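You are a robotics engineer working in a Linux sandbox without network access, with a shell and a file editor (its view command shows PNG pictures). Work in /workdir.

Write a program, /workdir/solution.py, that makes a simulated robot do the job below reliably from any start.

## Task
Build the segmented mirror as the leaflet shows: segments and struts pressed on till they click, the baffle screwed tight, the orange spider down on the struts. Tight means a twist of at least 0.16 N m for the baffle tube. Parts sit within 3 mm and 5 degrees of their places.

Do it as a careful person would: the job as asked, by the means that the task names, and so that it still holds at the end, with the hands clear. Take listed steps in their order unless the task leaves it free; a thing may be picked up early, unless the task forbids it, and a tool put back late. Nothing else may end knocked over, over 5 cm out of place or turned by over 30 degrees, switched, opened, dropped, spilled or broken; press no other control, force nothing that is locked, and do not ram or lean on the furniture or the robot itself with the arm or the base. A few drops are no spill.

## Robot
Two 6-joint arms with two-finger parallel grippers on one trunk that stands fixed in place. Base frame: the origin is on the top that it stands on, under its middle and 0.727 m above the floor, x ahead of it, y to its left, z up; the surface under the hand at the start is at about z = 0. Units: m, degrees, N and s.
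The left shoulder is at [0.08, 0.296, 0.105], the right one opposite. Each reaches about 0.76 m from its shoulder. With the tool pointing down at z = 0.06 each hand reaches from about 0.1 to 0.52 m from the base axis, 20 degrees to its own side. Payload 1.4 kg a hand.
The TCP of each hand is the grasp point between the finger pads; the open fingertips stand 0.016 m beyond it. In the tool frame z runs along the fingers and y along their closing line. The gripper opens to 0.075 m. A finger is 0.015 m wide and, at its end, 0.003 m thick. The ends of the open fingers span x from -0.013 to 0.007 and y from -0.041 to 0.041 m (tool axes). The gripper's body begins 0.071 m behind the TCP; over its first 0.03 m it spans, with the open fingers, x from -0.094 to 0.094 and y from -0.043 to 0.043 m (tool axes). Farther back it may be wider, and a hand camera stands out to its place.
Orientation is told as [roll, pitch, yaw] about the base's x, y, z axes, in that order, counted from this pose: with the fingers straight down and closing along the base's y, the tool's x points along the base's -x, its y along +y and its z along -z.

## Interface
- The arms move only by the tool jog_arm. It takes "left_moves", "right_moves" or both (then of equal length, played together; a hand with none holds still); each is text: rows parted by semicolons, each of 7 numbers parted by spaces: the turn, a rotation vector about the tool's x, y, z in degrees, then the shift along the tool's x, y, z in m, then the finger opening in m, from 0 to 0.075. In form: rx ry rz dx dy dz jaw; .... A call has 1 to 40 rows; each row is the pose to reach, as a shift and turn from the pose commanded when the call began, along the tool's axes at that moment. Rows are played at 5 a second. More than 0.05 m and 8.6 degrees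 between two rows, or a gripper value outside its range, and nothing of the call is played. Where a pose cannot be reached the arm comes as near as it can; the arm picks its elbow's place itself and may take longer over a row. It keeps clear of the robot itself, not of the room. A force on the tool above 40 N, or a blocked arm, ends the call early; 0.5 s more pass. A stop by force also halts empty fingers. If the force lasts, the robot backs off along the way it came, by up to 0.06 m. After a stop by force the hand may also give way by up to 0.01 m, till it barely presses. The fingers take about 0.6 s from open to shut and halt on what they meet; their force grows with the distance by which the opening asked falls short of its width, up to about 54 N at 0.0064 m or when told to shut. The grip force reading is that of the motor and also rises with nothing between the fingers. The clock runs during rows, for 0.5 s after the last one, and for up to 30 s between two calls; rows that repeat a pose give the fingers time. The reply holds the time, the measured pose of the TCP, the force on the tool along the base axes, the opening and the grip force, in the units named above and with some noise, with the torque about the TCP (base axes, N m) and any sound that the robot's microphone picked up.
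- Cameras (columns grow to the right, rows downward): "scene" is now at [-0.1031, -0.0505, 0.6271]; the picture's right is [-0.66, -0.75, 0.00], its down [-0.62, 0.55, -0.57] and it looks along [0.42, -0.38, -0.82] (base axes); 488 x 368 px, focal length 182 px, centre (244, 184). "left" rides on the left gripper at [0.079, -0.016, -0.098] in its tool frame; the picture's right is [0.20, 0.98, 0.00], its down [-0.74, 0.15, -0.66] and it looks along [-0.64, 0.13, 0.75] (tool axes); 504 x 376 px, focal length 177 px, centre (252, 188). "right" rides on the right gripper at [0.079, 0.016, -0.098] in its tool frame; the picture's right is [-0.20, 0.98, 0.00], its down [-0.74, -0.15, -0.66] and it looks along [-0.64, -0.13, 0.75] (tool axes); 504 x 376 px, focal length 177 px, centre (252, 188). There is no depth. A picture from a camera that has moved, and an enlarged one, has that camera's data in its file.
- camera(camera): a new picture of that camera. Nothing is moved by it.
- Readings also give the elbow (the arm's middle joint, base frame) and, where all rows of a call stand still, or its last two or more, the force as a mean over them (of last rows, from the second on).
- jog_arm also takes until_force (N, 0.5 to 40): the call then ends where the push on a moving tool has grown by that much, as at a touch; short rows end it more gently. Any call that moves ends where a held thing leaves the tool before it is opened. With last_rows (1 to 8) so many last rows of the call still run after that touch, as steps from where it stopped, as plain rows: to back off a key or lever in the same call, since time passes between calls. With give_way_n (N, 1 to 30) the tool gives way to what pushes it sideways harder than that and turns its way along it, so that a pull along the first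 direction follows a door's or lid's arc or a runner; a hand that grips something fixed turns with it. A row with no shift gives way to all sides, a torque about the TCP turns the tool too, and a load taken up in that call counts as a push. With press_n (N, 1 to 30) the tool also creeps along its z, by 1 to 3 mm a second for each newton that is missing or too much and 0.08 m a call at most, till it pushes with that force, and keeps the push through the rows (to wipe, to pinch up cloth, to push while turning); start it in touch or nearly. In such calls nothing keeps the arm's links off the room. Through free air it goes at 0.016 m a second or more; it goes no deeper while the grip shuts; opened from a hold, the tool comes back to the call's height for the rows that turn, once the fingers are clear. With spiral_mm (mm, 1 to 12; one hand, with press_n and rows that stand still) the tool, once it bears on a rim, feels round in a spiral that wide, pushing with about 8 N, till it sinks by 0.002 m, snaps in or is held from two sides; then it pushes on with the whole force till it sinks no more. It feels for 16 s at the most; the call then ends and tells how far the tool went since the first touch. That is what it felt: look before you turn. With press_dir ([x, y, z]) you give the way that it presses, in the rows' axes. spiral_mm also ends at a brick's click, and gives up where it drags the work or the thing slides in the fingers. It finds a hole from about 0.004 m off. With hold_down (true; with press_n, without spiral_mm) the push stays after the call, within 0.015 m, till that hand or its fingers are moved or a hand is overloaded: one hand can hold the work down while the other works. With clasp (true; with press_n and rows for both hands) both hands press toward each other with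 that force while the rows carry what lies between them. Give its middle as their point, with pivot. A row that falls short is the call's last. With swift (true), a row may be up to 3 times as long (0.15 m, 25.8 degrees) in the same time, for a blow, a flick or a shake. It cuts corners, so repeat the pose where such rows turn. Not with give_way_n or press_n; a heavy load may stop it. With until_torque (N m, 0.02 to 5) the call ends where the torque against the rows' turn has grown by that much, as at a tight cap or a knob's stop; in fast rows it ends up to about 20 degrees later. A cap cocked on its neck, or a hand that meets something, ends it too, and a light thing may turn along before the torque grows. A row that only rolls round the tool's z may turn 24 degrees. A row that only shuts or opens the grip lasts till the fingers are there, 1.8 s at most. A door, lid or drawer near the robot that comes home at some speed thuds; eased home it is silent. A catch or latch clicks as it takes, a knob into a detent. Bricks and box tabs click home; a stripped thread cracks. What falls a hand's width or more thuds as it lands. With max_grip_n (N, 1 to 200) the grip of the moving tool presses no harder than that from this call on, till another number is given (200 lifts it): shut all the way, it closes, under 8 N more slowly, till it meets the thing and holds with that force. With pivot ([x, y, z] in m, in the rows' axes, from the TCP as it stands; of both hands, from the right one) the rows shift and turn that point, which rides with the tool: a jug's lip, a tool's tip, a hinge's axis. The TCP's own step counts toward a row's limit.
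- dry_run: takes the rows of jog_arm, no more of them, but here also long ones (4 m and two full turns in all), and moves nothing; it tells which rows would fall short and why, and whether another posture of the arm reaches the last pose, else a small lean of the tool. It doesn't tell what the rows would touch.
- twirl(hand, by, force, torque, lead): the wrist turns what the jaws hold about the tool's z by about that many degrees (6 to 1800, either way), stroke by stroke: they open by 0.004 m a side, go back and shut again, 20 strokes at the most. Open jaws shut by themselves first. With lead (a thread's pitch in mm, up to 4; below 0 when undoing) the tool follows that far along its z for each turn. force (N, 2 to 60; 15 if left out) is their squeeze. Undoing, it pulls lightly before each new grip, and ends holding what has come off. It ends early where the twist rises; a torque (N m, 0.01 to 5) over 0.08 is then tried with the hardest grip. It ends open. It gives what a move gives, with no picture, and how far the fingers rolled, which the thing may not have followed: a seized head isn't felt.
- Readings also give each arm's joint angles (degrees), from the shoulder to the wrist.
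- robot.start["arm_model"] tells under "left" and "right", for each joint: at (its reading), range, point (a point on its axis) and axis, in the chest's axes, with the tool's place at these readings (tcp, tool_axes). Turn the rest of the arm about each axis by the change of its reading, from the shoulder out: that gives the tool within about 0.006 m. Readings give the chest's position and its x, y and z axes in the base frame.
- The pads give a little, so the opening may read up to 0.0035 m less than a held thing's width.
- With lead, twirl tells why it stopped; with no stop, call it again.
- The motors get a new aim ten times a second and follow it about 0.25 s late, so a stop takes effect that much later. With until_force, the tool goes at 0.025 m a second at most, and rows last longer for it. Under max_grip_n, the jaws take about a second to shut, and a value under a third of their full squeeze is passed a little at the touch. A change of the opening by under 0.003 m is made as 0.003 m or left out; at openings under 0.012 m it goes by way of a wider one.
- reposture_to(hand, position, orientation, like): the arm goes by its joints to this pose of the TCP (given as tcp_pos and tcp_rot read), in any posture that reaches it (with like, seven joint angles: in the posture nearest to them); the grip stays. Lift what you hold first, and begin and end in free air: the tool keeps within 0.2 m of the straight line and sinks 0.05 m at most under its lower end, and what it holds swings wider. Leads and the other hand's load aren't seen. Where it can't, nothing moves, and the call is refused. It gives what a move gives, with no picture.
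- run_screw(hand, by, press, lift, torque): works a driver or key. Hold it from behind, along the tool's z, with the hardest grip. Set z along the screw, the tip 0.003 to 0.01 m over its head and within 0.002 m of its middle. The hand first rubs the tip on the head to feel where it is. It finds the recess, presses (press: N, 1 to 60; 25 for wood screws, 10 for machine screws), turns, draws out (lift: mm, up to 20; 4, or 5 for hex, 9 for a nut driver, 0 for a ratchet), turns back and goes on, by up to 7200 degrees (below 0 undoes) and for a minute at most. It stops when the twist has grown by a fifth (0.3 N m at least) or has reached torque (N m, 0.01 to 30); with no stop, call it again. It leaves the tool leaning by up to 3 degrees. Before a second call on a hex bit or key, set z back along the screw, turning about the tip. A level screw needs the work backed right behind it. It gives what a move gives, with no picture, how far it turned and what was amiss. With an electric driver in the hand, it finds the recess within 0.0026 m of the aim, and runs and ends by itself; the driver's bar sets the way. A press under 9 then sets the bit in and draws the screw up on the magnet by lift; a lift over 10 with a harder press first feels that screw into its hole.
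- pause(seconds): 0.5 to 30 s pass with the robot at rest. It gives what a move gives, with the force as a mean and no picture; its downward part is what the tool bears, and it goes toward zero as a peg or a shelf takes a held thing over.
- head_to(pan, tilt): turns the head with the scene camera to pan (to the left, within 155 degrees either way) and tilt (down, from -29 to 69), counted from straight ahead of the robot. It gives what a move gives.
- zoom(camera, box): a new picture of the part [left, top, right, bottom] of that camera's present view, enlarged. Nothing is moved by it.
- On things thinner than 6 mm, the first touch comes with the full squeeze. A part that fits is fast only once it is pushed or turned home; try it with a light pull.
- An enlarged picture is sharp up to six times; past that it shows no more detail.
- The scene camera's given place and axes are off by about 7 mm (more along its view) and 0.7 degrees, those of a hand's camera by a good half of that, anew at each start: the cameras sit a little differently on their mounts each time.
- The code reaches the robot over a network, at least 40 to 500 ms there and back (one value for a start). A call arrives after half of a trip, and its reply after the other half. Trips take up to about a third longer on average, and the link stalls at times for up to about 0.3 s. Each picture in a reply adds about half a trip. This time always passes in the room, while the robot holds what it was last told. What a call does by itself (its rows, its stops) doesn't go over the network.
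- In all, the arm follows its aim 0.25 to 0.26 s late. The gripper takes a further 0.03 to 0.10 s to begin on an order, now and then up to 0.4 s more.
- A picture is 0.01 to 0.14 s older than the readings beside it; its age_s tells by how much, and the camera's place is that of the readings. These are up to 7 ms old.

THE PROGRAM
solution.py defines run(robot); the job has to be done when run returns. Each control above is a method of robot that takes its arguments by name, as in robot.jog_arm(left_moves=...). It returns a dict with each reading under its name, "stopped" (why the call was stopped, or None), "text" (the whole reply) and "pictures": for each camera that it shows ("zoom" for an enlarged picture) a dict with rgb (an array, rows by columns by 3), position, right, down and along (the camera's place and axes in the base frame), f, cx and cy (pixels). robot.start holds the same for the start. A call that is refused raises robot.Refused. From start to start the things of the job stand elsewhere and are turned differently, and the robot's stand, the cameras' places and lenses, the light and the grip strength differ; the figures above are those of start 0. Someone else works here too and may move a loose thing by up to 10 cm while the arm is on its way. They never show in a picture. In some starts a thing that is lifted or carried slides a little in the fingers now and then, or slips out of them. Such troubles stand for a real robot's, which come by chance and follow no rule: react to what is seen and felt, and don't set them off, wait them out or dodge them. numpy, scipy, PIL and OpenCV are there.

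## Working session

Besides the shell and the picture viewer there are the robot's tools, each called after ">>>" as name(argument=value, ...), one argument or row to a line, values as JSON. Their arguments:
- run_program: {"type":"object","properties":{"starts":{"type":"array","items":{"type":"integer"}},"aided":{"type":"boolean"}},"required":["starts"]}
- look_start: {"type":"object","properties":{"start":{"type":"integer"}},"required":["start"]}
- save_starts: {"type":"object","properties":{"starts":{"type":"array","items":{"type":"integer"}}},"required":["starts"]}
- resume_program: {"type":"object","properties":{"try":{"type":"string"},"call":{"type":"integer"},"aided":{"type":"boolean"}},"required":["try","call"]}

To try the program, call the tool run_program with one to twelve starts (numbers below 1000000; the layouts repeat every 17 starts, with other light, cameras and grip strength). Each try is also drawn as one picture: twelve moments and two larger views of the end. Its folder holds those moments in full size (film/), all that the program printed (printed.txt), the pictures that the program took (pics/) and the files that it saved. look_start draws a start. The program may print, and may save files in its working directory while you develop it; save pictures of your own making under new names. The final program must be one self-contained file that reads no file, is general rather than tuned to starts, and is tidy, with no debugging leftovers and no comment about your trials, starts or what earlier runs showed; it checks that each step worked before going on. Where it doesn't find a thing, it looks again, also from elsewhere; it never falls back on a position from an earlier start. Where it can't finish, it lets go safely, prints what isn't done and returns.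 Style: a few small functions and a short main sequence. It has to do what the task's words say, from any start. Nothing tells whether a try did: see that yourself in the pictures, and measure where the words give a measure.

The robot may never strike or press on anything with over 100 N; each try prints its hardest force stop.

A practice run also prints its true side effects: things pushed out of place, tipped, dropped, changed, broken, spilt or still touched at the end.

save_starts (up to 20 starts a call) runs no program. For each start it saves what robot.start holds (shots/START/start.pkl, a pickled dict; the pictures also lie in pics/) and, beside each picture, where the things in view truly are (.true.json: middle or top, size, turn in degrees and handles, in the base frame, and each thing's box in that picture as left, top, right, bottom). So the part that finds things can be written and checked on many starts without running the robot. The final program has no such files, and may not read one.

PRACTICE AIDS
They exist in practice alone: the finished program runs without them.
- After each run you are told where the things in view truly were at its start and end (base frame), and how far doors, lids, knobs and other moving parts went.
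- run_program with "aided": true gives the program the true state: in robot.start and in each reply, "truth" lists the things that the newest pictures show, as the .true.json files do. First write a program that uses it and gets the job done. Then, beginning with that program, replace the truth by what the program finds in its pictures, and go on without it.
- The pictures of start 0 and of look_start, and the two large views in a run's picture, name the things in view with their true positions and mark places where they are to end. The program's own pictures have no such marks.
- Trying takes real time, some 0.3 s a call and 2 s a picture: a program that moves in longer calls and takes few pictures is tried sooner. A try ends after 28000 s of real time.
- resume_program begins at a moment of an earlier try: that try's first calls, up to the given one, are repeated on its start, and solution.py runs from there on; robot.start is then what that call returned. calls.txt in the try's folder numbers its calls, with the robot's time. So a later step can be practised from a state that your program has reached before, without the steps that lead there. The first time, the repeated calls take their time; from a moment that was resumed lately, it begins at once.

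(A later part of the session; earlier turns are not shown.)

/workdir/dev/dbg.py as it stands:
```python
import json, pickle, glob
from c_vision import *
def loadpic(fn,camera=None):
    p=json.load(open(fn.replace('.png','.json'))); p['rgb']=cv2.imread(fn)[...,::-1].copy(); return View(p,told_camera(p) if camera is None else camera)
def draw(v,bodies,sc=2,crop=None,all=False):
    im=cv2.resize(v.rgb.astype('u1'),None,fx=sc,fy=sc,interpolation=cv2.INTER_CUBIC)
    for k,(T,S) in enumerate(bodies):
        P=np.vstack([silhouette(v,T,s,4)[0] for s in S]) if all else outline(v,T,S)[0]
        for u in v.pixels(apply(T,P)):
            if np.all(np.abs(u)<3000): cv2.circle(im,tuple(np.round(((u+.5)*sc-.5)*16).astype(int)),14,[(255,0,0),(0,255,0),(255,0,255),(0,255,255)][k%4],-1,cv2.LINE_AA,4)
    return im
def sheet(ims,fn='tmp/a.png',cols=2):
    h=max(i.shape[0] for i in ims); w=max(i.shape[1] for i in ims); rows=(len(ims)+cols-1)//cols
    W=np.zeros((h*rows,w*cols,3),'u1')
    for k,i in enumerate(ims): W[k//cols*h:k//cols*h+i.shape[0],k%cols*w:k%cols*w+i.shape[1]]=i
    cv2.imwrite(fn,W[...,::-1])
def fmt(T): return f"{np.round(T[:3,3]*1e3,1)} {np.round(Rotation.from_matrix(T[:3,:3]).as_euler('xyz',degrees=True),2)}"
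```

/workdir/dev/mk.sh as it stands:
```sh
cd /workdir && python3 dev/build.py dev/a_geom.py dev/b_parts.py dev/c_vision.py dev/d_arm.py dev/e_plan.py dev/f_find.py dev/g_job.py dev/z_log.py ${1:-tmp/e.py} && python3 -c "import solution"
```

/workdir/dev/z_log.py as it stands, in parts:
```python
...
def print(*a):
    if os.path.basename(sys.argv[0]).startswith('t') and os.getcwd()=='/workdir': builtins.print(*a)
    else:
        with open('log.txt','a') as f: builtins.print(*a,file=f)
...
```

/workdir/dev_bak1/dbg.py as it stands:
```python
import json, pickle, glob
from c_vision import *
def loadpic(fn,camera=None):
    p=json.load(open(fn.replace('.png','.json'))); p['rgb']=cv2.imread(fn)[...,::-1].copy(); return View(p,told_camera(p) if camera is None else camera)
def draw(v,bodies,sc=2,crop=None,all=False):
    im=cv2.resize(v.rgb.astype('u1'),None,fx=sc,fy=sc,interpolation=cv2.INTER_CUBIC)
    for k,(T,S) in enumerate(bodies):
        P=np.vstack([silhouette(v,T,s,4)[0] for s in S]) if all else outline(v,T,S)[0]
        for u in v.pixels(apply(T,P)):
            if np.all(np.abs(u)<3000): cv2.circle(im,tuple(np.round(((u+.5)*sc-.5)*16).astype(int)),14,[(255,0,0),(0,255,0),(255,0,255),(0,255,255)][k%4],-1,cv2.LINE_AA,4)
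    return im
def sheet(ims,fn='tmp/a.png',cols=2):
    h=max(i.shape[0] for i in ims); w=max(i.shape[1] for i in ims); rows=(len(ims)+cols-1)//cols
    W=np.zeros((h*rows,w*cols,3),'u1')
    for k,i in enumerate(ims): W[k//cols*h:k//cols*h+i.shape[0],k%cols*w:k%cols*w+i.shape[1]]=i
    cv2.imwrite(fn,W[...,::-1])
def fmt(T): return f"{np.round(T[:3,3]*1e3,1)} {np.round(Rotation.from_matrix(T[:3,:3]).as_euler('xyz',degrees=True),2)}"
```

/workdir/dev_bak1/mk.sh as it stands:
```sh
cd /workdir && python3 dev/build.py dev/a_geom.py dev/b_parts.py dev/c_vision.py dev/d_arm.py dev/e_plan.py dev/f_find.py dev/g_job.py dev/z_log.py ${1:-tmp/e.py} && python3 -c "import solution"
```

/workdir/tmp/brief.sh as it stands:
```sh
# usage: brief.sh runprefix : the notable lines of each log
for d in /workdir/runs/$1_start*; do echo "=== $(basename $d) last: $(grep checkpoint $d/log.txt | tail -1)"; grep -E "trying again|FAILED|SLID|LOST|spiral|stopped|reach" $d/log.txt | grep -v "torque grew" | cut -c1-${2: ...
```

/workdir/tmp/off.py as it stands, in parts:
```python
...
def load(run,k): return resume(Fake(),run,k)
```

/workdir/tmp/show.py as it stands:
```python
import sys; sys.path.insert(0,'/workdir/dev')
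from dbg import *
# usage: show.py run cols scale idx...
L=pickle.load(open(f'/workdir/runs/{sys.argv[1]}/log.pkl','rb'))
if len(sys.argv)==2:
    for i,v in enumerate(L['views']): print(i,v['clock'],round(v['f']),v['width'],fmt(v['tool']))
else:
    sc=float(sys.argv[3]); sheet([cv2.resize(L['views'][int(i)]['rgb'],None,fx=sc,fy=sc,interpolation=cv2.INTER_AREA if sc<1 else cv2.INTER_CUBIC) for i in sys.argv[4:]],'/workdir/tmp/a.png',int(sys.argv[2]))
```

```bash
cd /workdir; ls runs/022_start2 | head -40; cat runs/022_start2/printed.txt | head -40; sed -n 225,256p runs/022_start2/log.txt | cut -c1-220
```

```text
calls.txt
cp_0.pkl
cp_1.pkl
cp_2.pkl
cp_3.pkl
cp_4.pkl
cp_seek1.pkl
cp_seek2.pkl
cp_seek3.pkl
cp_seek4.pkl
cp_seek5.pkl
cp_seek6.pkl
cp_seek7.pkl
cp_seek8.pkl
cp_seek9.pkl
film
film.png
log.pkl
log.txt
pics
printed.txt
solution.py
solution.py:1350: UserWarning: Gimbal lock detected. Setting third angle to zero since it is not possible to uniquely determine all angles.
  put_down(bench)
    locate [  5.3 -20.7   0. ] [0. 0. 0.] 0.0 0 0.04
== checkpoint seek7 call 355 clock 566.0
    fallen [ 303.  -184.    15.3] [-3.53 80.58 64.56] 0.34 32 False
    fallen [186.2 -28.3  21.8] [176.22  89.32 -67.33] 0.29 43 False
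    fallen [191.9 -46.2  33.1] [-1.45 64.87 91.14] 0.31 47 False
    fallen [192.7 -31.2  12.5] [ 0.37 85.65 80.26] 0.4 57 False
    fallen [190.9 -38.2  29.4] [1.14 0.25 0.  ] 0.98 123 False
    fallen [190.9 -38.2  29.4] [1.14 0.25 0.  ] 0.98 124 False
the baffle tube was not where it had been; trying again
  choose baffle tube [190.8 -37.7   1.4] [0. 0. 0.] tilt 0 score 1.57
    locate [-1.3  0.3 -0.2] [0.   0.   2.28] 0.95 104 0.98
    locate [ 0.6 -0.6  0.8] [0.   0.   2.12] 0.96 108 0.98
    held [ 0.9 -0.6 -1. ] [-1.04  0.04  0.89] 0.81 113 | [ 0.6 -0.7 -0.7] [-1.23  0.36  0.8 ] 0.86 118 | 
    held [ 0.1  0.  -0. ] [0.13 0.01 0.14] 0.92 93 | [ 3.6  0.8 -3.4] [ 0.81 -3.59 -0.17] 0.76 91 | 
      plate [-0.   0.4 -0.1] [-0.09  0.11  0.05] 0.92 465
    held [ 0.2  0.1 -0.2] [0.06 0.01 0.1 ] 0.90 95 | [-0.2 -0.1  0.2] [-0.12  0.32 -0.04] 0.88 93 | 
      plate [-0.1  0.  -0.3] [-0.1   0.07  0.03] 0.95 486
    held [-0.2 -0.1  0.2] [0.02 0.01 0.3 ] 0.85 92 | [-0.1 -0.   0.1] [ 0.12 -0.12  0.18] 0.88 94 | 
      plate [-0.7 -0.2  0.7] [-0.13  0.06 -0.04] 0.97 501
      lower [-0.1  0.5 14.7] lag 1.7 [3.3 0.1 1.2]
      lower [ 0.1 -0.  12.8] lag 1.8 [ 2.7 -0.4  1.1]
      lower [-0.7  0.2 10.5] lag 1.4 [4.  0.6 0.1]
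      lower [ 0.7 -0.1  9. ] lag 1.9 [-1.5  0.7  1.1]
      lower [-0.4 -0.2  6.3] lag 1.2 [2.4 1.  0.7]
      lower [0.3 0.  5.3] lag 2.2 [1.  1.4 0.8]
      lower [0.3 0.8 3.3] lag 2.3 [4.  1.  1.8]
      lower [ 0.3 -0.4  1.5] lag 2.5 [-2.4  0.   0.3]
      lower [ 0.6 -0.2 -0.2] lag 2.8 [-0.3 -0.2  0.8]
      lower [-0.2  1.  -2.7] lag 2.3 [ 1.6 -0.2  1.5]
      lower [-0.3  0.1 -4.1] lag 2.9 [5.7 0.7 5.6]
      stroke 113 True [0.03, 0.02, 0.05] [ 1.9 -0.4  0.3] [-1.   0.8 51.4] [179.95  -0.37 143.05]
      stroke 226 True [-0.01, -0.03, 0.02] [5.1 0.3 1. ] [-1.5  1.4 50.7] [-179.96   -0.26  142.85]
```

```bash
cd /workdir; cat > tmp/t1.py <<'E'
import pickle,sys
for s in (2,9):
    L=pickle.load(open(f'/workdir/runs/022_start{s}/log.pkl','rb'))
    print(s,len(L['seeks']))
    for k,S in enumerate(L['seeks']):
        print(k,S[0],S[1].round(3),S[2])
        for t in S[3]:
            if 'baffle' in t['name'] or t.get('tilt',0)>5: print('    ',{a:t[a] for a in t if a!='box'})
E
python3 tmp/t1.py | cut -c1-250 | head -80
```

```text
2 9
0 mirror segment [ 0.383 -0.362  0.   ] [14, 15, 16]
     {'name': 'mirror segment', 'centre': [0.38, -0.393, 0.008], 'size': [0.05, 0.058, 0.016], 'yaw': 150.0, 'tilt': 180, 'foot_top_z': [0.0, 0.016]}
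     {'name': 'baffle tube', 'centre': [0.382, -0.45, 0.028], 'size': [0.034, 0.034, 0.056], 'yaw': 160.0, 'tilt': 0, 'foot_top_z': [0.0, 0.056]}
1 mirror segment [ 0.364 -0.26   0.   ] [20, 21, 22]
     {'name': 'mirror segment', 'centre': [0.38, -0.393, 0.008], 'size': [0.05, 0.058, 0.016], 'yaw': 150.0, 'tilt': 180, 'foot_top_z': [0.0, 0.016]}
     {'name': 'mirror segment', 'centre': [0.366, -0.258, 0.045], 'size': [0.05, 0.058, 0.016], 'yaw': -147.0, 'tilt': 20, 'foot_top_z': [0.026, 0.065]}
     {'name': 'baffle tube', 'centre': [0.382, -0.45, 0.028], 'size': [0.034, 0.034, 0.056], 'yaw': 160.0, 'tilt': 0, 'foot_top_z': [0.0, 0.056]}
2 strut [ 0.242 -0.069  0.   ] [33, 34, 35]
     {'name': 'mirror segment', 'centre': [0.38, -0.393, 0.008], 'size': [0.05, 0.058, 0.016], 'yaw': 150.0, 'tilt': 180, 'foot_top_z': [0.0, 0.016]}
     {'name': 'baffle tube', 'centre': [0.382, -0.45, 0.028], 'size': [0.034, 0.034, 0.056], 'yaw': 160.0, 'tilt': 0, 'foot_top_z': [0.0, 0.056]}
     {'name': 'carbon strut', 'centre': [0.285, -0.019, 0.006], 'size': [0.012, 0.012, 0.128], 'yaw': -34.0, 'tilt': 90, 'foot_top_z': [0.0, 0.012]}
3 strut [ 0.21  -0.041  0.   ] [40, 41, 42]
     {'name': 'mirror segment', 'centre': [0.38, -0.393, 0.008], 'size': [0.05, 0.058, 0.016], 'yaw': 150.0, 'tilt': 180, 'foot_top_z': [0.0, 0.016]}
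     {'name': 'baffle tube', 'centre': [0.382, -0.45, 0.028], 'size': [0.034, 0.034, 0.056], 'yaw': 160.0, 'tilt': 0, 'foot_top_z': [0.0, 0.056]}
     {'name': 'carbon strut', 'centre': [0.215, -0.042, 0.006], 'size': [0.012, 0.012, 0.128], 'yaw': 59.0, 'tilt': 90, 'foot_top_z': [0.0, 0.013]}
4 baffle tube [ 0.392 -0.478  0.   ] [57, 58, 59]
     {'name': 'mirror segment', 'centre': [0.38, -0.393, 0.008], 'size': [0.05, 0.058, 0.016], 'yaw': 150.0, 'tilt': 180, 'foot_top_z': [0.0, 0.016]}
     {'name': 'baffle tube', 'centre': [0.359, -0.455, 0.017], 'size': [0.034, 0.034, 0.056], 'yaw': -120.0, 'tilt': 90, 'foot_top_z': [-0.002, 0.036]}
5 baffle tube [ 0.22  -0.092  0.   ] [64, 65, 66]
     {'name': 'mirror segment', 'centre': [0.38, -0.393, 0.008], 'size': [0.05, 0.058, 0.016], 'yaw': 150.0, 'tilt': 180, 'foot_top_z': [0.0, 0.016]}
     {'name': 'baffle tube', 'centre': [0.23, -0.087, 0.016], 'size': [0.034, 0.034, 0.056], 'yaw': -129.0, 'tilt': 90, 'foot_top_z': [-0.004, 0.037]}
6 baffle tube [ 0.247 -0.063  0.   ] [72, 73, 74]
     {'name': 'mirror segment', 'centre': [0.38, -0.393, 0.008], 'size': [0.05, 0.058, 0.016], 'yaw': 150.0, 'tilt': 180, 'foot_top_z': [0.0, 0.016]}
     {'name': 'baffle tube', 'centre': [0.196, -0.041, 0.028], 'size': [0.034, 0.034, 0.056], 'yaw': 87.0, 'tilt': 180, 'foot_top_z': [0.0, 0.056]}
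7 strut [ 0.398 -0.477  0.   ] [159, 160, 161]
     {'name': 'mirror segment', 'centre': [0.38, -0.393, 0.008], 'size': [0.05, 0.058, 0.016], 'yaw': 150.0, 'tilt': 180, 'foot_top_z': [0.0, 0.016]}
     {'name': 'baffle tube', 'centre': [0.41, -0.254, 0.056], 'size': [0.034, 0.034, 0.056], 'yaw': 146.0, 'tilt': 180, 'foot_top_z': [0.028, 0.084]}
     {'name': 'carbon strut', 'centre': [0.345, -0.451, 0.006], 'size': [0.012, 0.012, 0.128], 'yaw': -116.0, 'tilt': 90, 'foot_top_z': [-0.002, 0.014]}
8 strut [ 0.173 -0.023  0.   ] [166, 167, 168]
     {'name': 'mirror segment', 'centre': [0.38, -0.393, 0.008], 'size': [0.05, 0.058, 0.016], 'yaw': 150.0, 'tilt': 180, 'foot_top_z': [0.0, 0.016]}
     {'name': 'baffle tube', 'centre': [0.41, -0.254, 0.056], 'size': [0.034, 0.034, 0.056], 'yaw': 146.0, 'tilt': 180, 'foot_top_z': [0.028, 0.084]}
     {'name': 'carbon strut', 'centre': [0.178, -0.025, 0.006], 'size': [0.012, 0.012, 0.128], 'yaw': 68.0, 'tilt': 90, 'foot_top_z': [-0.002, 0.014]}
9 5
0 mirror segment [0.325 0.131 0.   ] [13, 14, 15]
     {'name': 'mirror segment', 'centre': [0.305, 0.123, 0.008], 'size': [0.05, 0.058, 0.016], 'yaw': -122.0, 'tilt': 180, 'foot_top_z': [0.0, 0.016]}
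     {'name': 'baffle tube', 'centre': [0.058, 0.142, 0.028], 'size': [0.034, 0.034, 0.056], 'yaw': -129.0, 'tilt': 0, 'foot_top_z': [0.0, 0.056]}
1 mirror segment [0.346 0.233 0.   ] [19, 20, 21]
     {'name': 'mirror segment', 'centre': [0.305, 0.123, 0.008], 'size': [0.05, 0.058, 0.016], 'yaw': -122.0, 'tilt': 180, 'foot_top_z': [0.0, 0.016]}
     {'name': 'mirror segment', 'centre': [0.324, 0.243, 0.046], 'size': [0.05, 0.058, 0.016], 'yaw': -37.0, 'tilt': 21, 'foot_top_z': [0.026, 0.065]}
     {'name': 'baffle tube', 'centre': [0.058, 0.142, 0.028], 'size': [0.034, 0.034, 0.056], 'yaw': -129.0, 'tilt': 0, 'foot_top_z': [0.0, 0.056]}
2 strut [0.389 0.37  0.   ] [32, 33, 34]
     {'name': 'mirror segment', 'centre': [0.305, 0.123, 0.008], 'size': [0.05, 0.058, 0.016], 'yaw': -122.0, 'tilt': 180, 'foot_top_z': [0.0, 0.016]}
     {'name': 'baffle tube', 'centre': [0.058, 0.142, 0.028], 'size': [0.034, 0.034, 0.056], 'yaw': -129.0, 'tilt': 0, 'foot_top_z': [0.0, 0.056]}
     {'name': 'carbon strut', 'centre': [0.45, 0.393, 0.006], 'size': [0.012, 0.012, 0.128], 'yaw': -77.0, 'tilt': 90, 'foot_top_z': [-0.002, 0.014]}
3 baffle tube [0.256 0.372 0.   ] [45, 46, 47]
     {'name': 'mirror segment', 'centre': [0.305, 0.123, 0.008], 'size': [0.05, 0.058, 0.016], 'yaw': -122.0, 'tilt': 180, 'foot_top_z': [0.0, 0.016]}
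     {'name': 'baffle tube', 'centre': [0.203, 0.354, 0.017], 'size': [0.034, 0.034, 0.056], 'yaw': -71.0, 'tilt': 90, 'foot_top_z': [-0.007, 0.041]}
     {'name': 'carbon strut', 'centre': [0.45, 0.393, 0.006], 'size': [0.012, 0.012, 0.128], 'yaw': -77.0, 'tilt': 90, 'foot_top_z': [-0.002, 0.014]}
4 strut [0.115 0.081 0.   ] [205, 206, 207]
     {'name': 'mirror segment', 'centre': [0.305, 0.123, 0.008], 'size': [0.05, 0.058, 0.016], 'yaw': -122.0, 'tilt': 180, 'foot_top_z': [0.0, 0.016]}
     {'name': 'carbon strut', 'centre': [0.093, 0.139, 0.032], 'size': [0.012, 0.012, 0.128], 'yaw': -157.0, 'tilt': 65, 'foot_top_z': [-0.002, 0.066]}
```

```bash
cd /workdir; python3 tmp/show.py 022_start2 3 1.3 14 15 16 57 58 59 72 73 74
```

```text
(no output)
```

View /workdir/tmp/a.png

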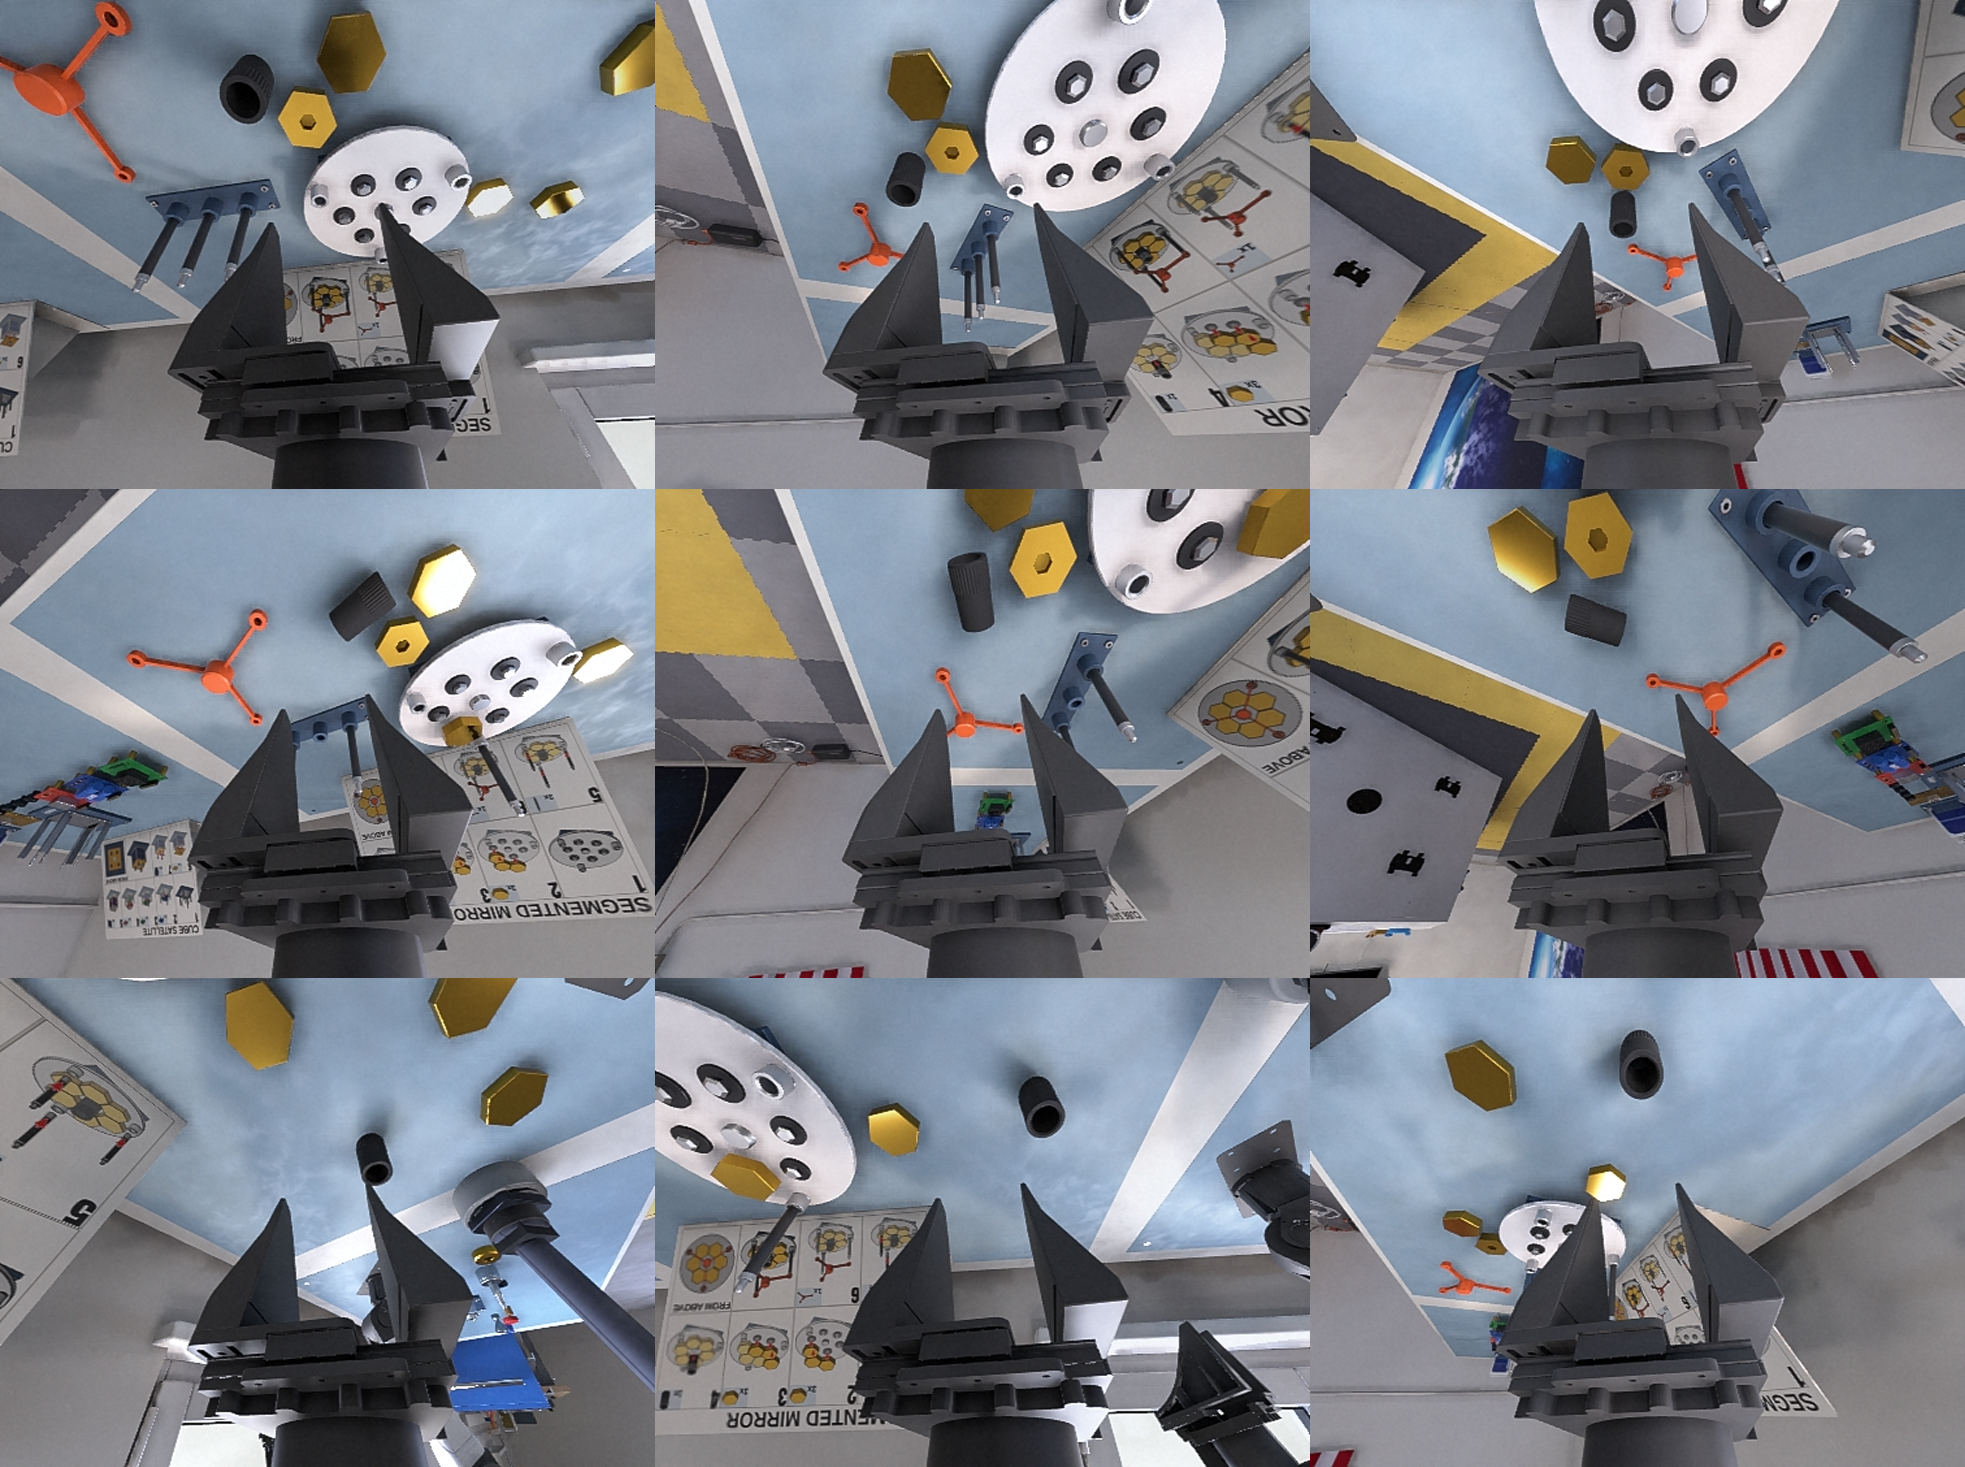

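```bash
cd /workdir; sh dev/mk.sh
```

```text
(no output)
```

>>> run_program(
  starts=[9,10,11,12,13,0],
  aided=true,
)

```text
start 9: the program ran to its end; ended at 731 s after 546 calls; force stops 0; side effects: none; picture: runs/023_start9/film.png
truly, at the start (base frame, m): secondary mirror spider middle [0.213, -0.093, 0.014], turned -162.0 degrees; mirror segment middle [0.323, 0.426, 0.008], turned 120.0 degrees; mirror segment middle [0.151, 0.229, 0.008], turned -150.0 degrees; mirror segment middle [0.437, 0.366, 0.008], turned 22.0 degrees; mirror segment middle [0.271, 0.293, 0.008], turned 23.0 degrees; mirror segment middle [0.498, 0.628, 0.008], turned 65.0 degrees; baffle tube middle [0.058, 0.142, 0.028], turned -129.0 degrees; carbon strut middle [0.237, 0.124, 0.069], turned -135.0 degrees; carbon strut middle [0.202, 0.088, 0.069], turned -135.0 degrees; carbon strut middle [0.166, 0.053, 0.069], turned -135.0 degrees; leaflet middle [0.569, 0.097, 0.133], turned -127.0 degrees
truly, at the end (base frame, m): secondary mirror spider middle [0.398, 0.21, 0.159], turned -135.0 degrees; mirror segment middle [0.345, 0.19, 0.04], turned 45.0 degrees; mirror segment middle [0.419, 0.263, 0.04], turned -74.0 degrees; mirror segment middle [0.395, 0.176, 0.04], turned -75.0 degrees; mirror segment middle [0.368, 0.277, 0.04], turned 106.0 degrees; mirror segment middle [0.432, 0.213, 0.04], turned 45.0 degrees; mirror segment middle [0.332, 0.24, 0.04], turned 105.0 degrees; baffle tube middle [0.382, 0.226, 0.056], turned -103.0 degrees; carbon strut middle [0.445, 0.163, 0.094], turned -105.0 degrees; carbon strut middle [0.405, 0.313, 0.094], turned -75.0 degrees; carbon strut middle [0.295, 0.203, 0.094], turned -105.0 degrees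; leaflet middle [0.569, 0.097, 0.133], turned -127.0 degrees; computer board middle [-0.093, -0.122, 0.02], turned -140.0 degrees

start 10: the program ran to its end; ended at 866 s after 563 calls; force stops 0; side effects: none; picture: runs/023_start10/film.png
truly, at the start (base frame, m): secondary mirror spider middle [0.449, -0.553, 0.014], turned 127.0 degrees; mirror segment middle [0.252, -0.096, 0.008], turned -103.0 degrees; mirror segment middle [0.23, -0.285, 0.008], turned 178.0 degrees; mirror segment middle [0.278, -0.372, 0.008], turned -39.0 degrees; mirror segment middle [0.151, -0.194, 0.008], turned -141.0 degrees; mirror segment middle [-0.002, -0.198, 0.008], turned 76.0 degrees; mirror segment middle [0.179, -0.002, 0.008], turned -91.0 degrees; baffle tube middle [0.239, -0.447, 0.028], turned 36.0 degrees; carbon strut middle [0.477, -0.364, 0.069], turned -45.0 degrees; carbon strut middle [0.513, -0.4, 0.069], turned -45.0 degrees; carbon strut middle [0.548, -0.435, 0.069], turned -45.0 degrees; leaflet middle [0.57, -0.152, 0.133], turned -50.0 degrees
truly, at the end (base frame, m): secondary mirror spider middle [0.381, -0.241, 0.159], turned -165.0 degrees; mirror segment middle [0.412, -0.256, 0.04], turned -165.0 degrees; mirror segment middle [0.338, -0.182, 0.04], turned -105.0 degrees; mirror segment middle [0.388, -0.169, 0.04], turned -45.0 degrees; mirror segment middle [0.325, -0.233, 0.04], turned -105.0 degrees; mirror segment middle [0.361, -0.269, 0.04], turned -165.0 degrees; mirror segment middle [0.425, -0.206, 0.04], turned -105.0 degrees; baffle tube middle [0.375, -0.219, 0.056], turned 94.0 degrees; carbon strut middle [0.288, -0.196, 0.094], turned -1.0 degrees; carbon strut middle [0.438, -0.156, 0.094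], turned 1.0 degrees; carbon strut middle [0.398, -0.306, 0.094], turned -31.0 degrees; leaflet middle [0.57, -0.152, 0.133], turned -50.0 degrees

start 11: the program ran to its end; ended at 749 s after 486 calls; force stops 0; side effects: none; picture: runs/023_start11/film.png
truly, at the start (base frame, m): secondary mirror spider middle [0.671, 0.395, 0.014], turned 62.0 degrees; mirror segment middle [0.178, 0.28, 0.008], turned 91.0 degrees; mirror segment middle [0.46, 0.235, 0.008], turned 0.0 degrees; mirror segment middle [0.396, 0.073, 0.008], turned 150.0 degrees; mirror segment middle [0.107, 0.128, 0.008], turned 118.0 degrees; mirror segment middle [0.271, -0.088, 0.008], turned 177.0 degrees; mirror segment middle [0.251, 0.173, 0.008], turned -87.0 degrees; baffle tube middle [0.35, 0.135, 0.028], turned -140.0 degrees; carbon strut middle [0.47, 0.442, 0.069], turned 45.0 degrees; carbon strut middle [0.506, 0.477, 0.069], turned 45.0 degrees; carbon strut middle [0.541, 0.513, 0.069], turned 45.0 degrees; leaflet middle [0.223, 0.558, 0.133], turned 46.0 degrees
truly, at the end (base frame, m): secondary mirror spider middle [0.31, 0.356, 0.159], turned 45.0 degrees; mirror segment middle [0.375, 0.326, 0.04], turned -75.0 degrees; mirror segment middle [0.312, 0.39, 0.04], turned 45.0 degrees; mirror segment middle [0.275, 0.353, 0.04], turned -135.0 degrees; mirror segment middle [0.339, 0.289, 0.04], turned 165.0 degrees; mirror segment middle [0.288, 0.303, 0.04], turned 165.0 degrees; mirror segment middle [0.362, 0.376, 0.04], turned -15.0 degrees; baffle tube middle [0.325, 0.339, 0.056], turned -93.0 degrees; carbon strut middle [0.302, 0.252, 0.094], turned 15.0 degrees; carbon strut middle [0.262, 0.403, 0.094], turned 44.0 degrees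; carbon strut middle [0.412, 0.363, 0.094], turned 30.0 degrees; leaflet middle [0.223, 0.558, 0.133], turned 46.0 degrees; coil shield middle [-0.085, -0.184, 0.01], turned 45.0 degrees

start 12: the program ran to its end; ended at 851 s after 512 calls; force stops 0; side effects: sm spider is still touched; picture: runs/023_start12/film.png
truly, at the start (base frame, m): secondary mirror spider middle [0.627, -0.657, 0.014], turned -131.0 degrees; mirror segment middle [0.26, -0.277, 0.008], turned -24.0 degrees; mirror segment middle [0.15, -0.213, 0.008], turned -104.0 degrees; mirror segment middle [0.35, -0.37, 0.008], turned 149.0 degrees; mirror segment middle [0.248, -0.163, 0.008], turned -24.0 degrees; mirror segment middle [0.286, -0.071, 0.008], turned -55.0 degrees; mirror segment middle [0.103, -0.028, 0.008], turned 69.0 degrees; baffle tube middle [0.443, -0.505, 0.028], turned -161.0 degrees; carbon strut middle [0.513, -0.4, 0.069], turned -45.0 degrees; carbon strut middle [0.548, -0.435, 0.069], turned -45.0 degrees; carbon strut middle [0.583, -0.47, 0.069], turned -45.0 degrees; coil shield middle [-0.113, 0.156, 0.01], turned -45.0 degrees
truly, at the end (base frame, m): secondary mirror spider middle [0.517, -0.616, 0.277], turned -131.0 degrees; mirror segment middle [0.373, -0.218, 0.04], turned -45.0 degrees; mirror segment middle [0.397, -0.305, 0.04], turned -105.0 degrees; mirror segment middle [0.424, -0.204, 0.04], turned 75.0 degrees; mirror segment middle [0.46, -0.241, 0.04], turned -45.0 degrees; mirror segment middle [0.447, -0.291, 0.04], turned -105.0 degrees; mirror segment middle [0.36, -0.268, 0.04], turned 75.0 degrees; baffle tube middle [0.41, -0.255, 0.056], turned -82.0 degrees; carbon strut middle [0.323, -0.231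, 0.094], turned -19.0 degrees; carbon strut middle [0.474, -0.191, 0.094], turned 2.0 degrees; carbon strut middle [0.433, -0.341, 0.094], turned -34.0 degrees; coil shield middle [-0.113, 0.156, 0.01], turned -45.0 degrees; computer board middle [0.758, -0.73, 0.02], turned -50.0 degrees

start 13: the program ran to its end; ended at 686 s after 525 calls; force stops 0; side effects: none; picture: runs/023_start13/film.png
truly, at the start (base frame, m): secondary mirror spider middle [0.125, 0.107, 0.014], turned -146.0 degrees; mirror segment middle [0.664, -0.446, 0.008], turned 132.0 degrees; mirror segment middle [0.404, -0.147, 0.008], turned 112.0 degrees; mirror segment middle [0.445, -0.331, 0.008], turned -172.0 degrees; mirror segment middle [0.505, -0.454, 0.008], turned 151.0 degrees; mirror segment middle [0.572, -0.285, 0.008], turned 106.0 degrees; mirror segment middle [0.34, -0.446, 0.008], turned 128.0 degrees; baffle tube middle [0.244, -0.133, 0.028], turned 146.0 degrees; carbon strut middle [0.194, -0.166, 0.069], turned 135.0 degrees; carbon strut middle [0.159, -0.131, 0.069], turned 135.0 degrees; carbon strut middle [0.124, -0.095, 0.069], turned 135.0 degrees; leaflet middle [0.229, -0.562, 0.133], turned 134.0 degrees
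truly, at the end (base frame, m): secondary mirror spider middle [0.281, -0.328, 0.159], turned 135.0 degrees; mirror segment middle [0.31, -0.261, 0.04], turned 74.0 degrees; mirror segment middle [0.26, -0.274, 0.04], turned 74.0 degrees; mirror segment middle [0.247, -0.325, 0.04], turned -105.0 degrees; mirror segment middle [0.284, -0.361, 0.04], turned 135.0 degrees; mirror segment middle [0.347, -0.298, 0.04], turned 134.0 degrees; mirror segment middle [0.334, -0.348, 0.04], turned -165.0 degrees; baffle tube middle [0.297, -0.311, 0.056], turned 106.0 degrees; carbon strut middle [0.274, -0.224, 0.094], turned 120.0 degrees; carbon strut middle [0.233, -0.375, 0.094], turned 75.0 degrees; carbon strut middle [0.384, -0.334, 0.094], turned 60.0 degrees; leaflet middle [0.229, -0.562, 0.133], turned 134.0 degrees; computer board middle [-0.051, 0.164, 0.02], turned 130.0 degrees; battery board middle [-0.131, 0.244, 0.022], turned 139.0 degrees

start 0: the program ran to its end; ended at 719 s after 535 calls; force stops 0; side effects: none; picture: runs/023_start0/film.png
truly, at the start (base frame, m): secondary mirror spider middle [0.473, -0.652, 0.014], turned 180.0 degrees; mirror segment middle [-0.014, -0.18, 0.008], turned 178.0 degrees; mirror segment middle [0.122, -0.182, 0.008], turned 161.0 degrees; mirror segment middle [0.349, -0.119, 0.008], turned 1.0 degrees; mirror segment middle [0.269, -0.387, 0.008], turned 45.0 degrees; mirror segment middle [0.22, -0.319, 0.008], turned -142.0 degrees; mirror segment middle [0.159, -0.047, 0.008], turned 178.0 degrees; baffle tube middle [0.682, -0.499, 0.028], turned -168.0 degrees; carbon strut middle [0.583, -0.47, 0.069], turned -45.0 degrees; leaflet middle [0.633, -0.156, 0.133], turned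 -51.0 degrees
truly, at the end (base frame, m): secondary mirror spider middle [0.416, -0.277, 0.159], turned -165.0 degrees; mirror segment middle [0.36, -0.268, 0.04], turned 135.0 degrees; mirror segment middle [0.397, -0.305, 0.04], turned 135.0 degrees; mirror segment middle [0.424, -0.204, 0.04], turned -105.0 degrees; mirror segment middle [0.46, -0.241, 0.04], turned 135.0 degrees; mirror segment middle [0.373, -0.218, 0.04], turned -105.0 degrees; mirror segment middle [0.447, -0.291, 0.04], turned 75.0 degrees; baffle tube middle [0.41, -0.255, 0.056], turned -148.0 degrees; carbon strut middle [0.474, -0.191, 0.094], turned -1.0 degrees; carbon strut middle [0.323, -0.231, 0.094], turned 0.0 degrees; carbon strut middle [0.433, -0.341, 0.094], turned -31.0 degrees; leaflet middle [0.633, -0.156, 0.133], turned -51.0 degrees
```

```bash
cd /workdir; sh tmp/brief.sh 023 200 14; grep -h "seated spider\|seated baffle" runs/023_start*/log.txt
```

```text
=== 023_start0 last: == checkpoint 11 call 535 clock 719.0
=== 023_start10 last: == checkpoint 11 call 563 clock 865.8
=== 023_start11 last: == checkpoint 11 call 486 clock 748.5
    held [-2.   0.6  1.5] [ 1.01 -0.01 -0.03] 0.66 57 | [ 1.8 -0.  10.3] [ 0.44 -4.27  0.36] 0.88 76 | SLID
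=== 023_start12 last: == checkpoint 10 call 476 clock 793.8
    held [-0.9 -0.2 -2.7] [-1.23  0.05  3.81] 0.21 40 | [-0.2  0.6  0.3] [ 0.02 20.77 -0.03] 0.90 156 | SLID
   . 305.4 tool [ 95.8 -25.8  37. ] [ -0.18  -9.8  159.54] F [ 0.8 -1.1  1.7] w 0.0634 0.1 ["right hand out of reach, approached as far as the arm can: row 4 (row 4: the arm would meet the robot's bod
the hand was stopped on its way to the mirror segment; trying again
there is no spot to put the spider down; trying again
FAILED the spider could not be put on
=== 023_start13 last: == checkpoint 11 call 525 clock 686.1
the mirror segment was not where it had been; trying again
=== 023_start9 last: == checkpoint 11 call 546 clock 730.5
   . 70.2 tool [324.3 424.   50.1] [ 0.24 -9.91 30.65] F [1.6 0.  0.1] w 0.0 26.1 ['stopped in row 6 (left hand): the held thing left the tool; the commanded pose is now the measured one']
the mirror segment is not in the fingers; trying again
      LOST at [327.5 425.5  30.9] [-0.05  0.09  0.59] 0.0
    seated baffle tube [ 0.1 -0.2 -4.6] [ 1.1   0.24 -0.07] 0.61 54
    seated spider [ 0.4 -1.1  2.1] [-0.01  0.36  0.09] 0.8 164
    seated baffle tube [ 0.2 -0.1 -2.8] [-0.28  0.11  0.04] 0.89 82
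    seated spider [-0.4 -0.8  2.1] [-0.05  0.55 -0.06] 0.91 191
    seated baffle tube [ 0.2  0.  -2.8] [-0.12 -0.11  0.17] 0.99 94
    seated spider [0.8 0.1 1.8] [ 0.01 -0.37  0.05] 0.89 170
    seated baffle tube [ 0.2  0.  -3. ] [-0.01  0.1  -0.12] 0.79 81
    seated baffle tube [ 0.6  0.2 -3.5] [-0.06  0.39 -0.02] 0.89 88
    seated spider [ 0.1 -0.4  1.9] [0.03 0.06 0.22] 0.91 192
    seated baffle tube [-0.1 -0.2 -2.3] [-0.44  0.27  0.16] 0.85 82
    seated spider [-0.1 -0.4  2. ] [-0.25  0.07  0.24] 0.91 196
```

>>> run_program(
  starts=[4,5,6,7,8,14],
  aided=true,
)

```text
start 4: the program ran to its end; ended at 1137 s after 840 calls; force stops 0; side effects: none; picture: runs/024_start4/film.png
truly, at the start (base frame, m): secondary mirror spider middle [0.469, -0.613, 0.014], turned -38.0 degrees; mirror segment middle [0.317, -0.38, 0.008], turned -120.0 degrees; mirror segment middle [0.363, -0.484, 0.008], turned 139.0 degrees; mirror segment middle [0.249, -0.102, 0.008], turned -60.0 degrees; mirror segment middle [0.285, -0.187, 0.008], turned 173.0 degrees; mirror segment middle [0.254, 0.029, 0.008], turned -49.0 degrees; mirror segment middle [0.148, -0.04, 0.008], turned -127.0 degrees; baffle tube middle [0.168, -0.178, 0.028], turned -80.0 degrees; carbon strut middle [0.513, -0.4, 0.069], turned -45.0 degrees; carbon strut middle [0.548, -0.435, 0.069], turned -45.0 degrees; carbon strut middle [0.583, -0.47, 0.069], turned -45.0 degrees; leaflet middle [0.54, -0.069, 0.133], turned -50.0 degrees
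truly, at the end (base frame, m): secondary mirror spider middle [0.469, -0.613, 0.014], turned -38.0 degrees; mirror segment middle [0.46, -0.241, 0.04], turned -45.0 degrees; mirror segment middle [0.36, -0.268, 0.04], turned -165.0 degrees; mirror segment middle [0.447, -0.291, 0.04], turned -105.0 degrees; mirror segment middle [0.397, -0.305, 0.04], turned -165.0 degrees; mirror segment middle [0.373, -0.218, 0.04], turned -44.0 degrees; mirror segment middle [0.424, -0.204, 0.04], turned 134.0 degrees; baffle tube middle [0.41, -0.255, 0.056], turned -47.0 degrees; carbon strut middle [0.513, -0.4, 0.069], turned -45.0 degrees; carbon strut middle [0.548, -0.435, 0.069], turned -45.0 degrees; carbon strut middle [0.583, -0.47, 0.069], turned -45.0 degrees; leaflet middle [0.54, -0.069, 0.133], turned -50.0 degrees

start 5: the program ran to its end; ended at 620 s after 520 calls; force stops 0; side effects: sm segment0 is still touched; picture: runs/024_start5/film.png
truly, at the start (base frame, m): secondary mirror spider middle [0.596, 0.358, 0.014], turned 98.0 degrees; mirror segment middle [0.103, 0.162, 0.008], turned -139.0 degrees; mirror segment middle [0.425, 0.162, 0.008], turned -42.0 degrees; mirror segment middle [0.298, -0.048, 0.008], turned 104.0 degrees; mirror segment middle [0.23, 0.198, 0.008], turned 28.0 degrees; mirror segment middle [0.34, 0.103, 0.008], turned -43.0 degrees; mirror segment middle [0.258, 0.045, 0.008], turned 154.0 degrees; baffle tube middle [0.392, 0.516, 0.028], turned -89.0 degrees; carbon strut middle [0.47, 0.442, 0.069], turned 45.0 degrees; carbon strut middle [0.506, 0.477, 0.069], turned 45.0 degrees; carbon strut middle [0.541, 0.513, 0.069], turned 45.0 degrees; leaflet middle [0.224, 0.578, 0.133],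 turned 48.0 degrees
truly, at the end (base frame, m): secondary mirror spider middle [0.596, 0.358, 0.014], turned 98.0 degrees; mirror segment middle [0.377, 0.329, 0.065], turned -12.0 degrees; mirror segment middle [0.275, 0.353, 0.04], turned -16.0 degrees; mirror segment middle [0.312, 0.39, 0.04], turned 165.0 degrees; mirror segment middle [0.339, 0.289, 0.04], turned 45.0 degrees; mirror segment middle [0.288, 0.303, 0.04], turned -75.0 degrees; mirror segment middle [0.362, 0.376, 0.04], turned -134.0 degrees; baffle tube middle [0.392, 0.516, 0.028], turned -89.0 degrees; carbon strut middle [0.47, 0.442, 0.069], turned 45.0 degrees; carbon strut middle [0.506, 0.477, 0.069], turned 45.0 degrees; carbon strut middle [0.541, 0.513, 0.069], turned 45.0 degrees; leaflet middle [0.224, 0.578, 0.133], turned 48.0 degrees

start 6: the program ran to its end; ended at 760 s after 501 calls; force stops 0; side effects: sm spider is still touched; picture: runs/024_start6/film.png
truly, at the start (base frame, m): secondary mirror spider middle [0.633, -0.553, 0.014], turned 41.0 degrees; mirror segment middle [0.255, -0.384, 0.008], turned -90.0 degrees; mirror segment middle [0.081, -0.098, 0.008], turned 27.0 degrees; mirror segment middle [0.291, -0.112, 0.008], turned 118.0 degrees; mirror segment middle [0.184, -0.033, 0.008], turned 49.0 degrees; mirror segment middle [0.234, -0.246, 0.008], turned 8.0 degrees; mirror segment middle [0.261, 0.066, 0.008], turned -41.0 degrees; baffle tube middle [0.396, -0.368, 0.028], turned -77.0 degrees; carbon strut middle [0.477, -0.364, 0.069], turned -45.0 degrees; carbon strut middle [0.513, -0.4, 0.069], turned -45.0 degrees; carbon strut middle [0.548, -0.435, 0.069], turned -45.0 degrees; leaflet middle [0.527,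 -0.07, 0.133], turned -45.0 degrees
truly, at the end (base frame, m): secondary mirror spider middle [0.578, -0.522, 0.245], turned 42.0 degrees; mirror segment middle [0.388, -0.169, 0.04], turned -105.0 degrees; mirror segment middle [0.338, -0.182, 0.04], turned -45.0 degrees; mirror segment middle [0.361, -0.269, 0.04], turned 135.0 degrees; mirror segment middle [0.412, -0.256, 0.04], turned -45.0 degrees; mirror segment middle [0.325, -0.233, 0.04], turned 75.0 degrees; mirror segment middle [0.425, -0.206, 0.04], turned -46.0 degrees; baffle tube middle [0.375, -0.219, 0.056], turned -9.0 degrees; carbon strut middle [0.398, -0.306, 0.094], turned -30.0 degrees; carbon strut middle [0.438, -0.156, 0.094], turned 0.0 degrees; carbon strut middle [0.288, -0.196, 0.094], turned -1.0 degrees; computer board middle [0.723, -0.694, 0.02], turned -50.0 degrees; battery board middle [0.803, -0.774, 0.022], turned -41.0 degrees

start 7: the program ran to its end; ended at 741 s after 524 calls; force stops 0; side effects: none; picture: runs/024_start7/film.png
truly, at the start (base frame, m): secondary mirror spider middle [0.666, -0.573, 0.014], turned 16.0 degrees; mirror segment middle [0.368, -0.443, 0.008], turned -139.0 degrees; mirror segment middle [0.063, -0.093, 0.008], turned 151.0 degrees; mirror segment middle [0.193, -0.192, 0.008], turned 143.0 degrees; mirror segment middle [0.245, -0.119, 0.008], turned -142.0 degrees; mirror segment middle [0.183, -0.364, 0.008], turned -115.0 degrees; mirror segment middle [0.207, -0.047, 0.008], turned 128.0 degrees; baffle tube middle [0.457, -0.469, 0.028], turned -53.0 degrees; carbon strut middle [0.513, -0.4, 0.069], turned -45.0 degrees; carbon strut middle [0.548, -0.435, 0.069], turned -45.0 degrees; carbon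 strut middle [0.583, -0.47, 0.069], turned -45.0 degrees
truly, at the end (base frame, m): secondary mirror spider middle [0.666, -0.573, 0.014], turned 16.0 degrees; mirror segment middle [0.424, -0.204, 0.04], turned -105.0 degrees; mirror segment middle [0.373, -0.218, 0.04], turned 76.0 degrees; mirror segment middle [0.36, -0.268, 0.04], turned -164.0 degrees; mirror segment middle [0.46, -0.241, 0.04], turned -165.0 degrees; mirror segment middle [0.397, -0.305, 0.04], turned -45.0 degrees; mirror segment middle [0.447, -0.291, 0.04], turned 75.0 degrees; baffle tube middle [0.41, -0.255, 0.056], turned 65.0 degrees; carbon strut middle [0.474, -0.191, 0.094], turned 0.0 degrees; carbon strut middle [0.323, -0.231, 0.094], turned -15.0 degrees; carbon strut middle [0.433, -0.341, 0.094], turned -31.0 degrees

start 8: the program ran to its end; ended at 741 s after 511 calls; force stops 0; side effects: none; picture: runs/024_start8/film.png
truly, at the start (base frame, m): secondary mirror spider middle [0.5, -0.593, 0.014], turned 170.0 degrees; mirror segment middle [0.264, -0.323, 0.008], turned 41.0 degrees; mirror segment middle [0.136, -0.102, 0.008], turned 32.0 degrees; mirror segment middle [0.015, -0.151, 0.008], turned 15.0 degrees; mirror segment middle [0.19, -0.201, 0.008], turned 34.0 degrees; mirror segment middle [0.241, 0.132, 0.008], turned -152.0 degrees; mirror segment middle [0.147, 0.044, 0.008], turned 54.0 degrees; baffle tube middle [0.215, -0.412, 0.028], turned 90.0 degrees; carbon strut middle [0.442, -0.329, 0.069], turned -45.0 degrees; carbon strut middle [0.477, -0.364, 0.069], turned -45.0 degrees; carbon strut middle [0.513, -0.4, 0.069], turned -45.0 degrees; leaflet middle [0.517, -0.051, 0.133], turned -43.0 degrees
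truly, at the end (base frame, m): secondary mirror spider middle [0.346, -0.205, 0.159], turned -165.0 degrees; mirror segment middle [0.353, -0.134, 0.04], turned 75.0 degrees; mirror segment middle [0.39, -0.17, 0.04], turned 15.0 degrees; mirror segment middle [0.289, -0.197, 0.04], turned -105.0 degrees; mirror segment middle [0.303, -0.147, 0.04], turned 75.0 degrees; mirror segment middle [0.326, -0.234, 0.04], turned 75.0 degrees; mirror segment middle [0.376, -0.221, 0.04], turned 15.0 degrees; baffle tube middle [0.339, -0.184, 0.056], turned 158.0 degrees; carbon strut middle [0.363, -0.271, 0.094], turned -46.0 degrees; carbon strut middle [0.252, -0.161, 0.094], turned 15.0 degrees; carbon strut middle [0.403, -0.12, 0.094], turned 15.0 degrees; leaflet middle [0.517, -0.051, 0.133], turned -43.0 degrees

start 14: the program ran to its end; ended at 937 s after 799 calls; force stops 0; side effects: none; picture: runs/024_start14/film.png
truly, at the start (base frame, m): secondary mirror spider middle [0.524, -0.612, 0.014], turned 149.0 degrees; mirror segment middle [0.333, -0.407, 0.008], turned 105.0 degrees; mirror segment middle [0.395, -0.477, 0.008], turned 177.0 degrees; mirror segment middle [0.191, -0.242, 0.008], turned 25.0 degrees; mirror segment middle [0.235, -0.143, 0.008], turned 49.0 degrees; mirror segment middle [0.358, 0.076, 0.008], turned -87.0 degrees; mirror segment middle [0.24, -0.36, 0.008], turned 155.0 degrees; baffle tube middle [0.704, -0.386, 0.028], turned -161.0 degrees; carbon strut middle [0.513, -0.4, 0.069], turned -45.0 degrees; carbon strut middle [0.548, -0.435, 0.069], turned -45.0 degrees; carbon strut middle [0.583, -0.47, 0.069], turned -45.0 degrees; leaflet middle [0.574, -0.103, 0.133], turned -37.0 degrees
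truly, at the end (base frame, m): secondary mirror spider middle [0.524, -0.612, 0.014], turned 149.0 degrees; mirror segment middle [0.373, -0.218, 0.04], turned 135.0 degrees; mirror segment middle [0.447, -0.291, 0.04], turned -165.0 degrees; mirror segment middle [0.36, -0.268, 0.04], turned 75.0 degrees; mirror segment middle [0.46, -0.241, 0.04], turned 75.0 degrees; mirror segment middle [0.397, -0.305, 0.04], turned -165.0 degrees; mirror segment middle [0.424, -0.204, 0.04], turned 135.0 degrees; baffle tube middle [0.41, -0.255, 0.059], turned -118.0 degrees; carbon strut middle [0.513, -0.4, 0.069], turned -45.0 degrees; carbon strut middle [0.548, -0.435, 0.069], turned -45.0 degrees; carbon strut middle [0.583, -0.47, 0.069], turned -45.0 degrees; leaflet middle [0.574, -0.103, 0.133], turned -37.0 degrees
```

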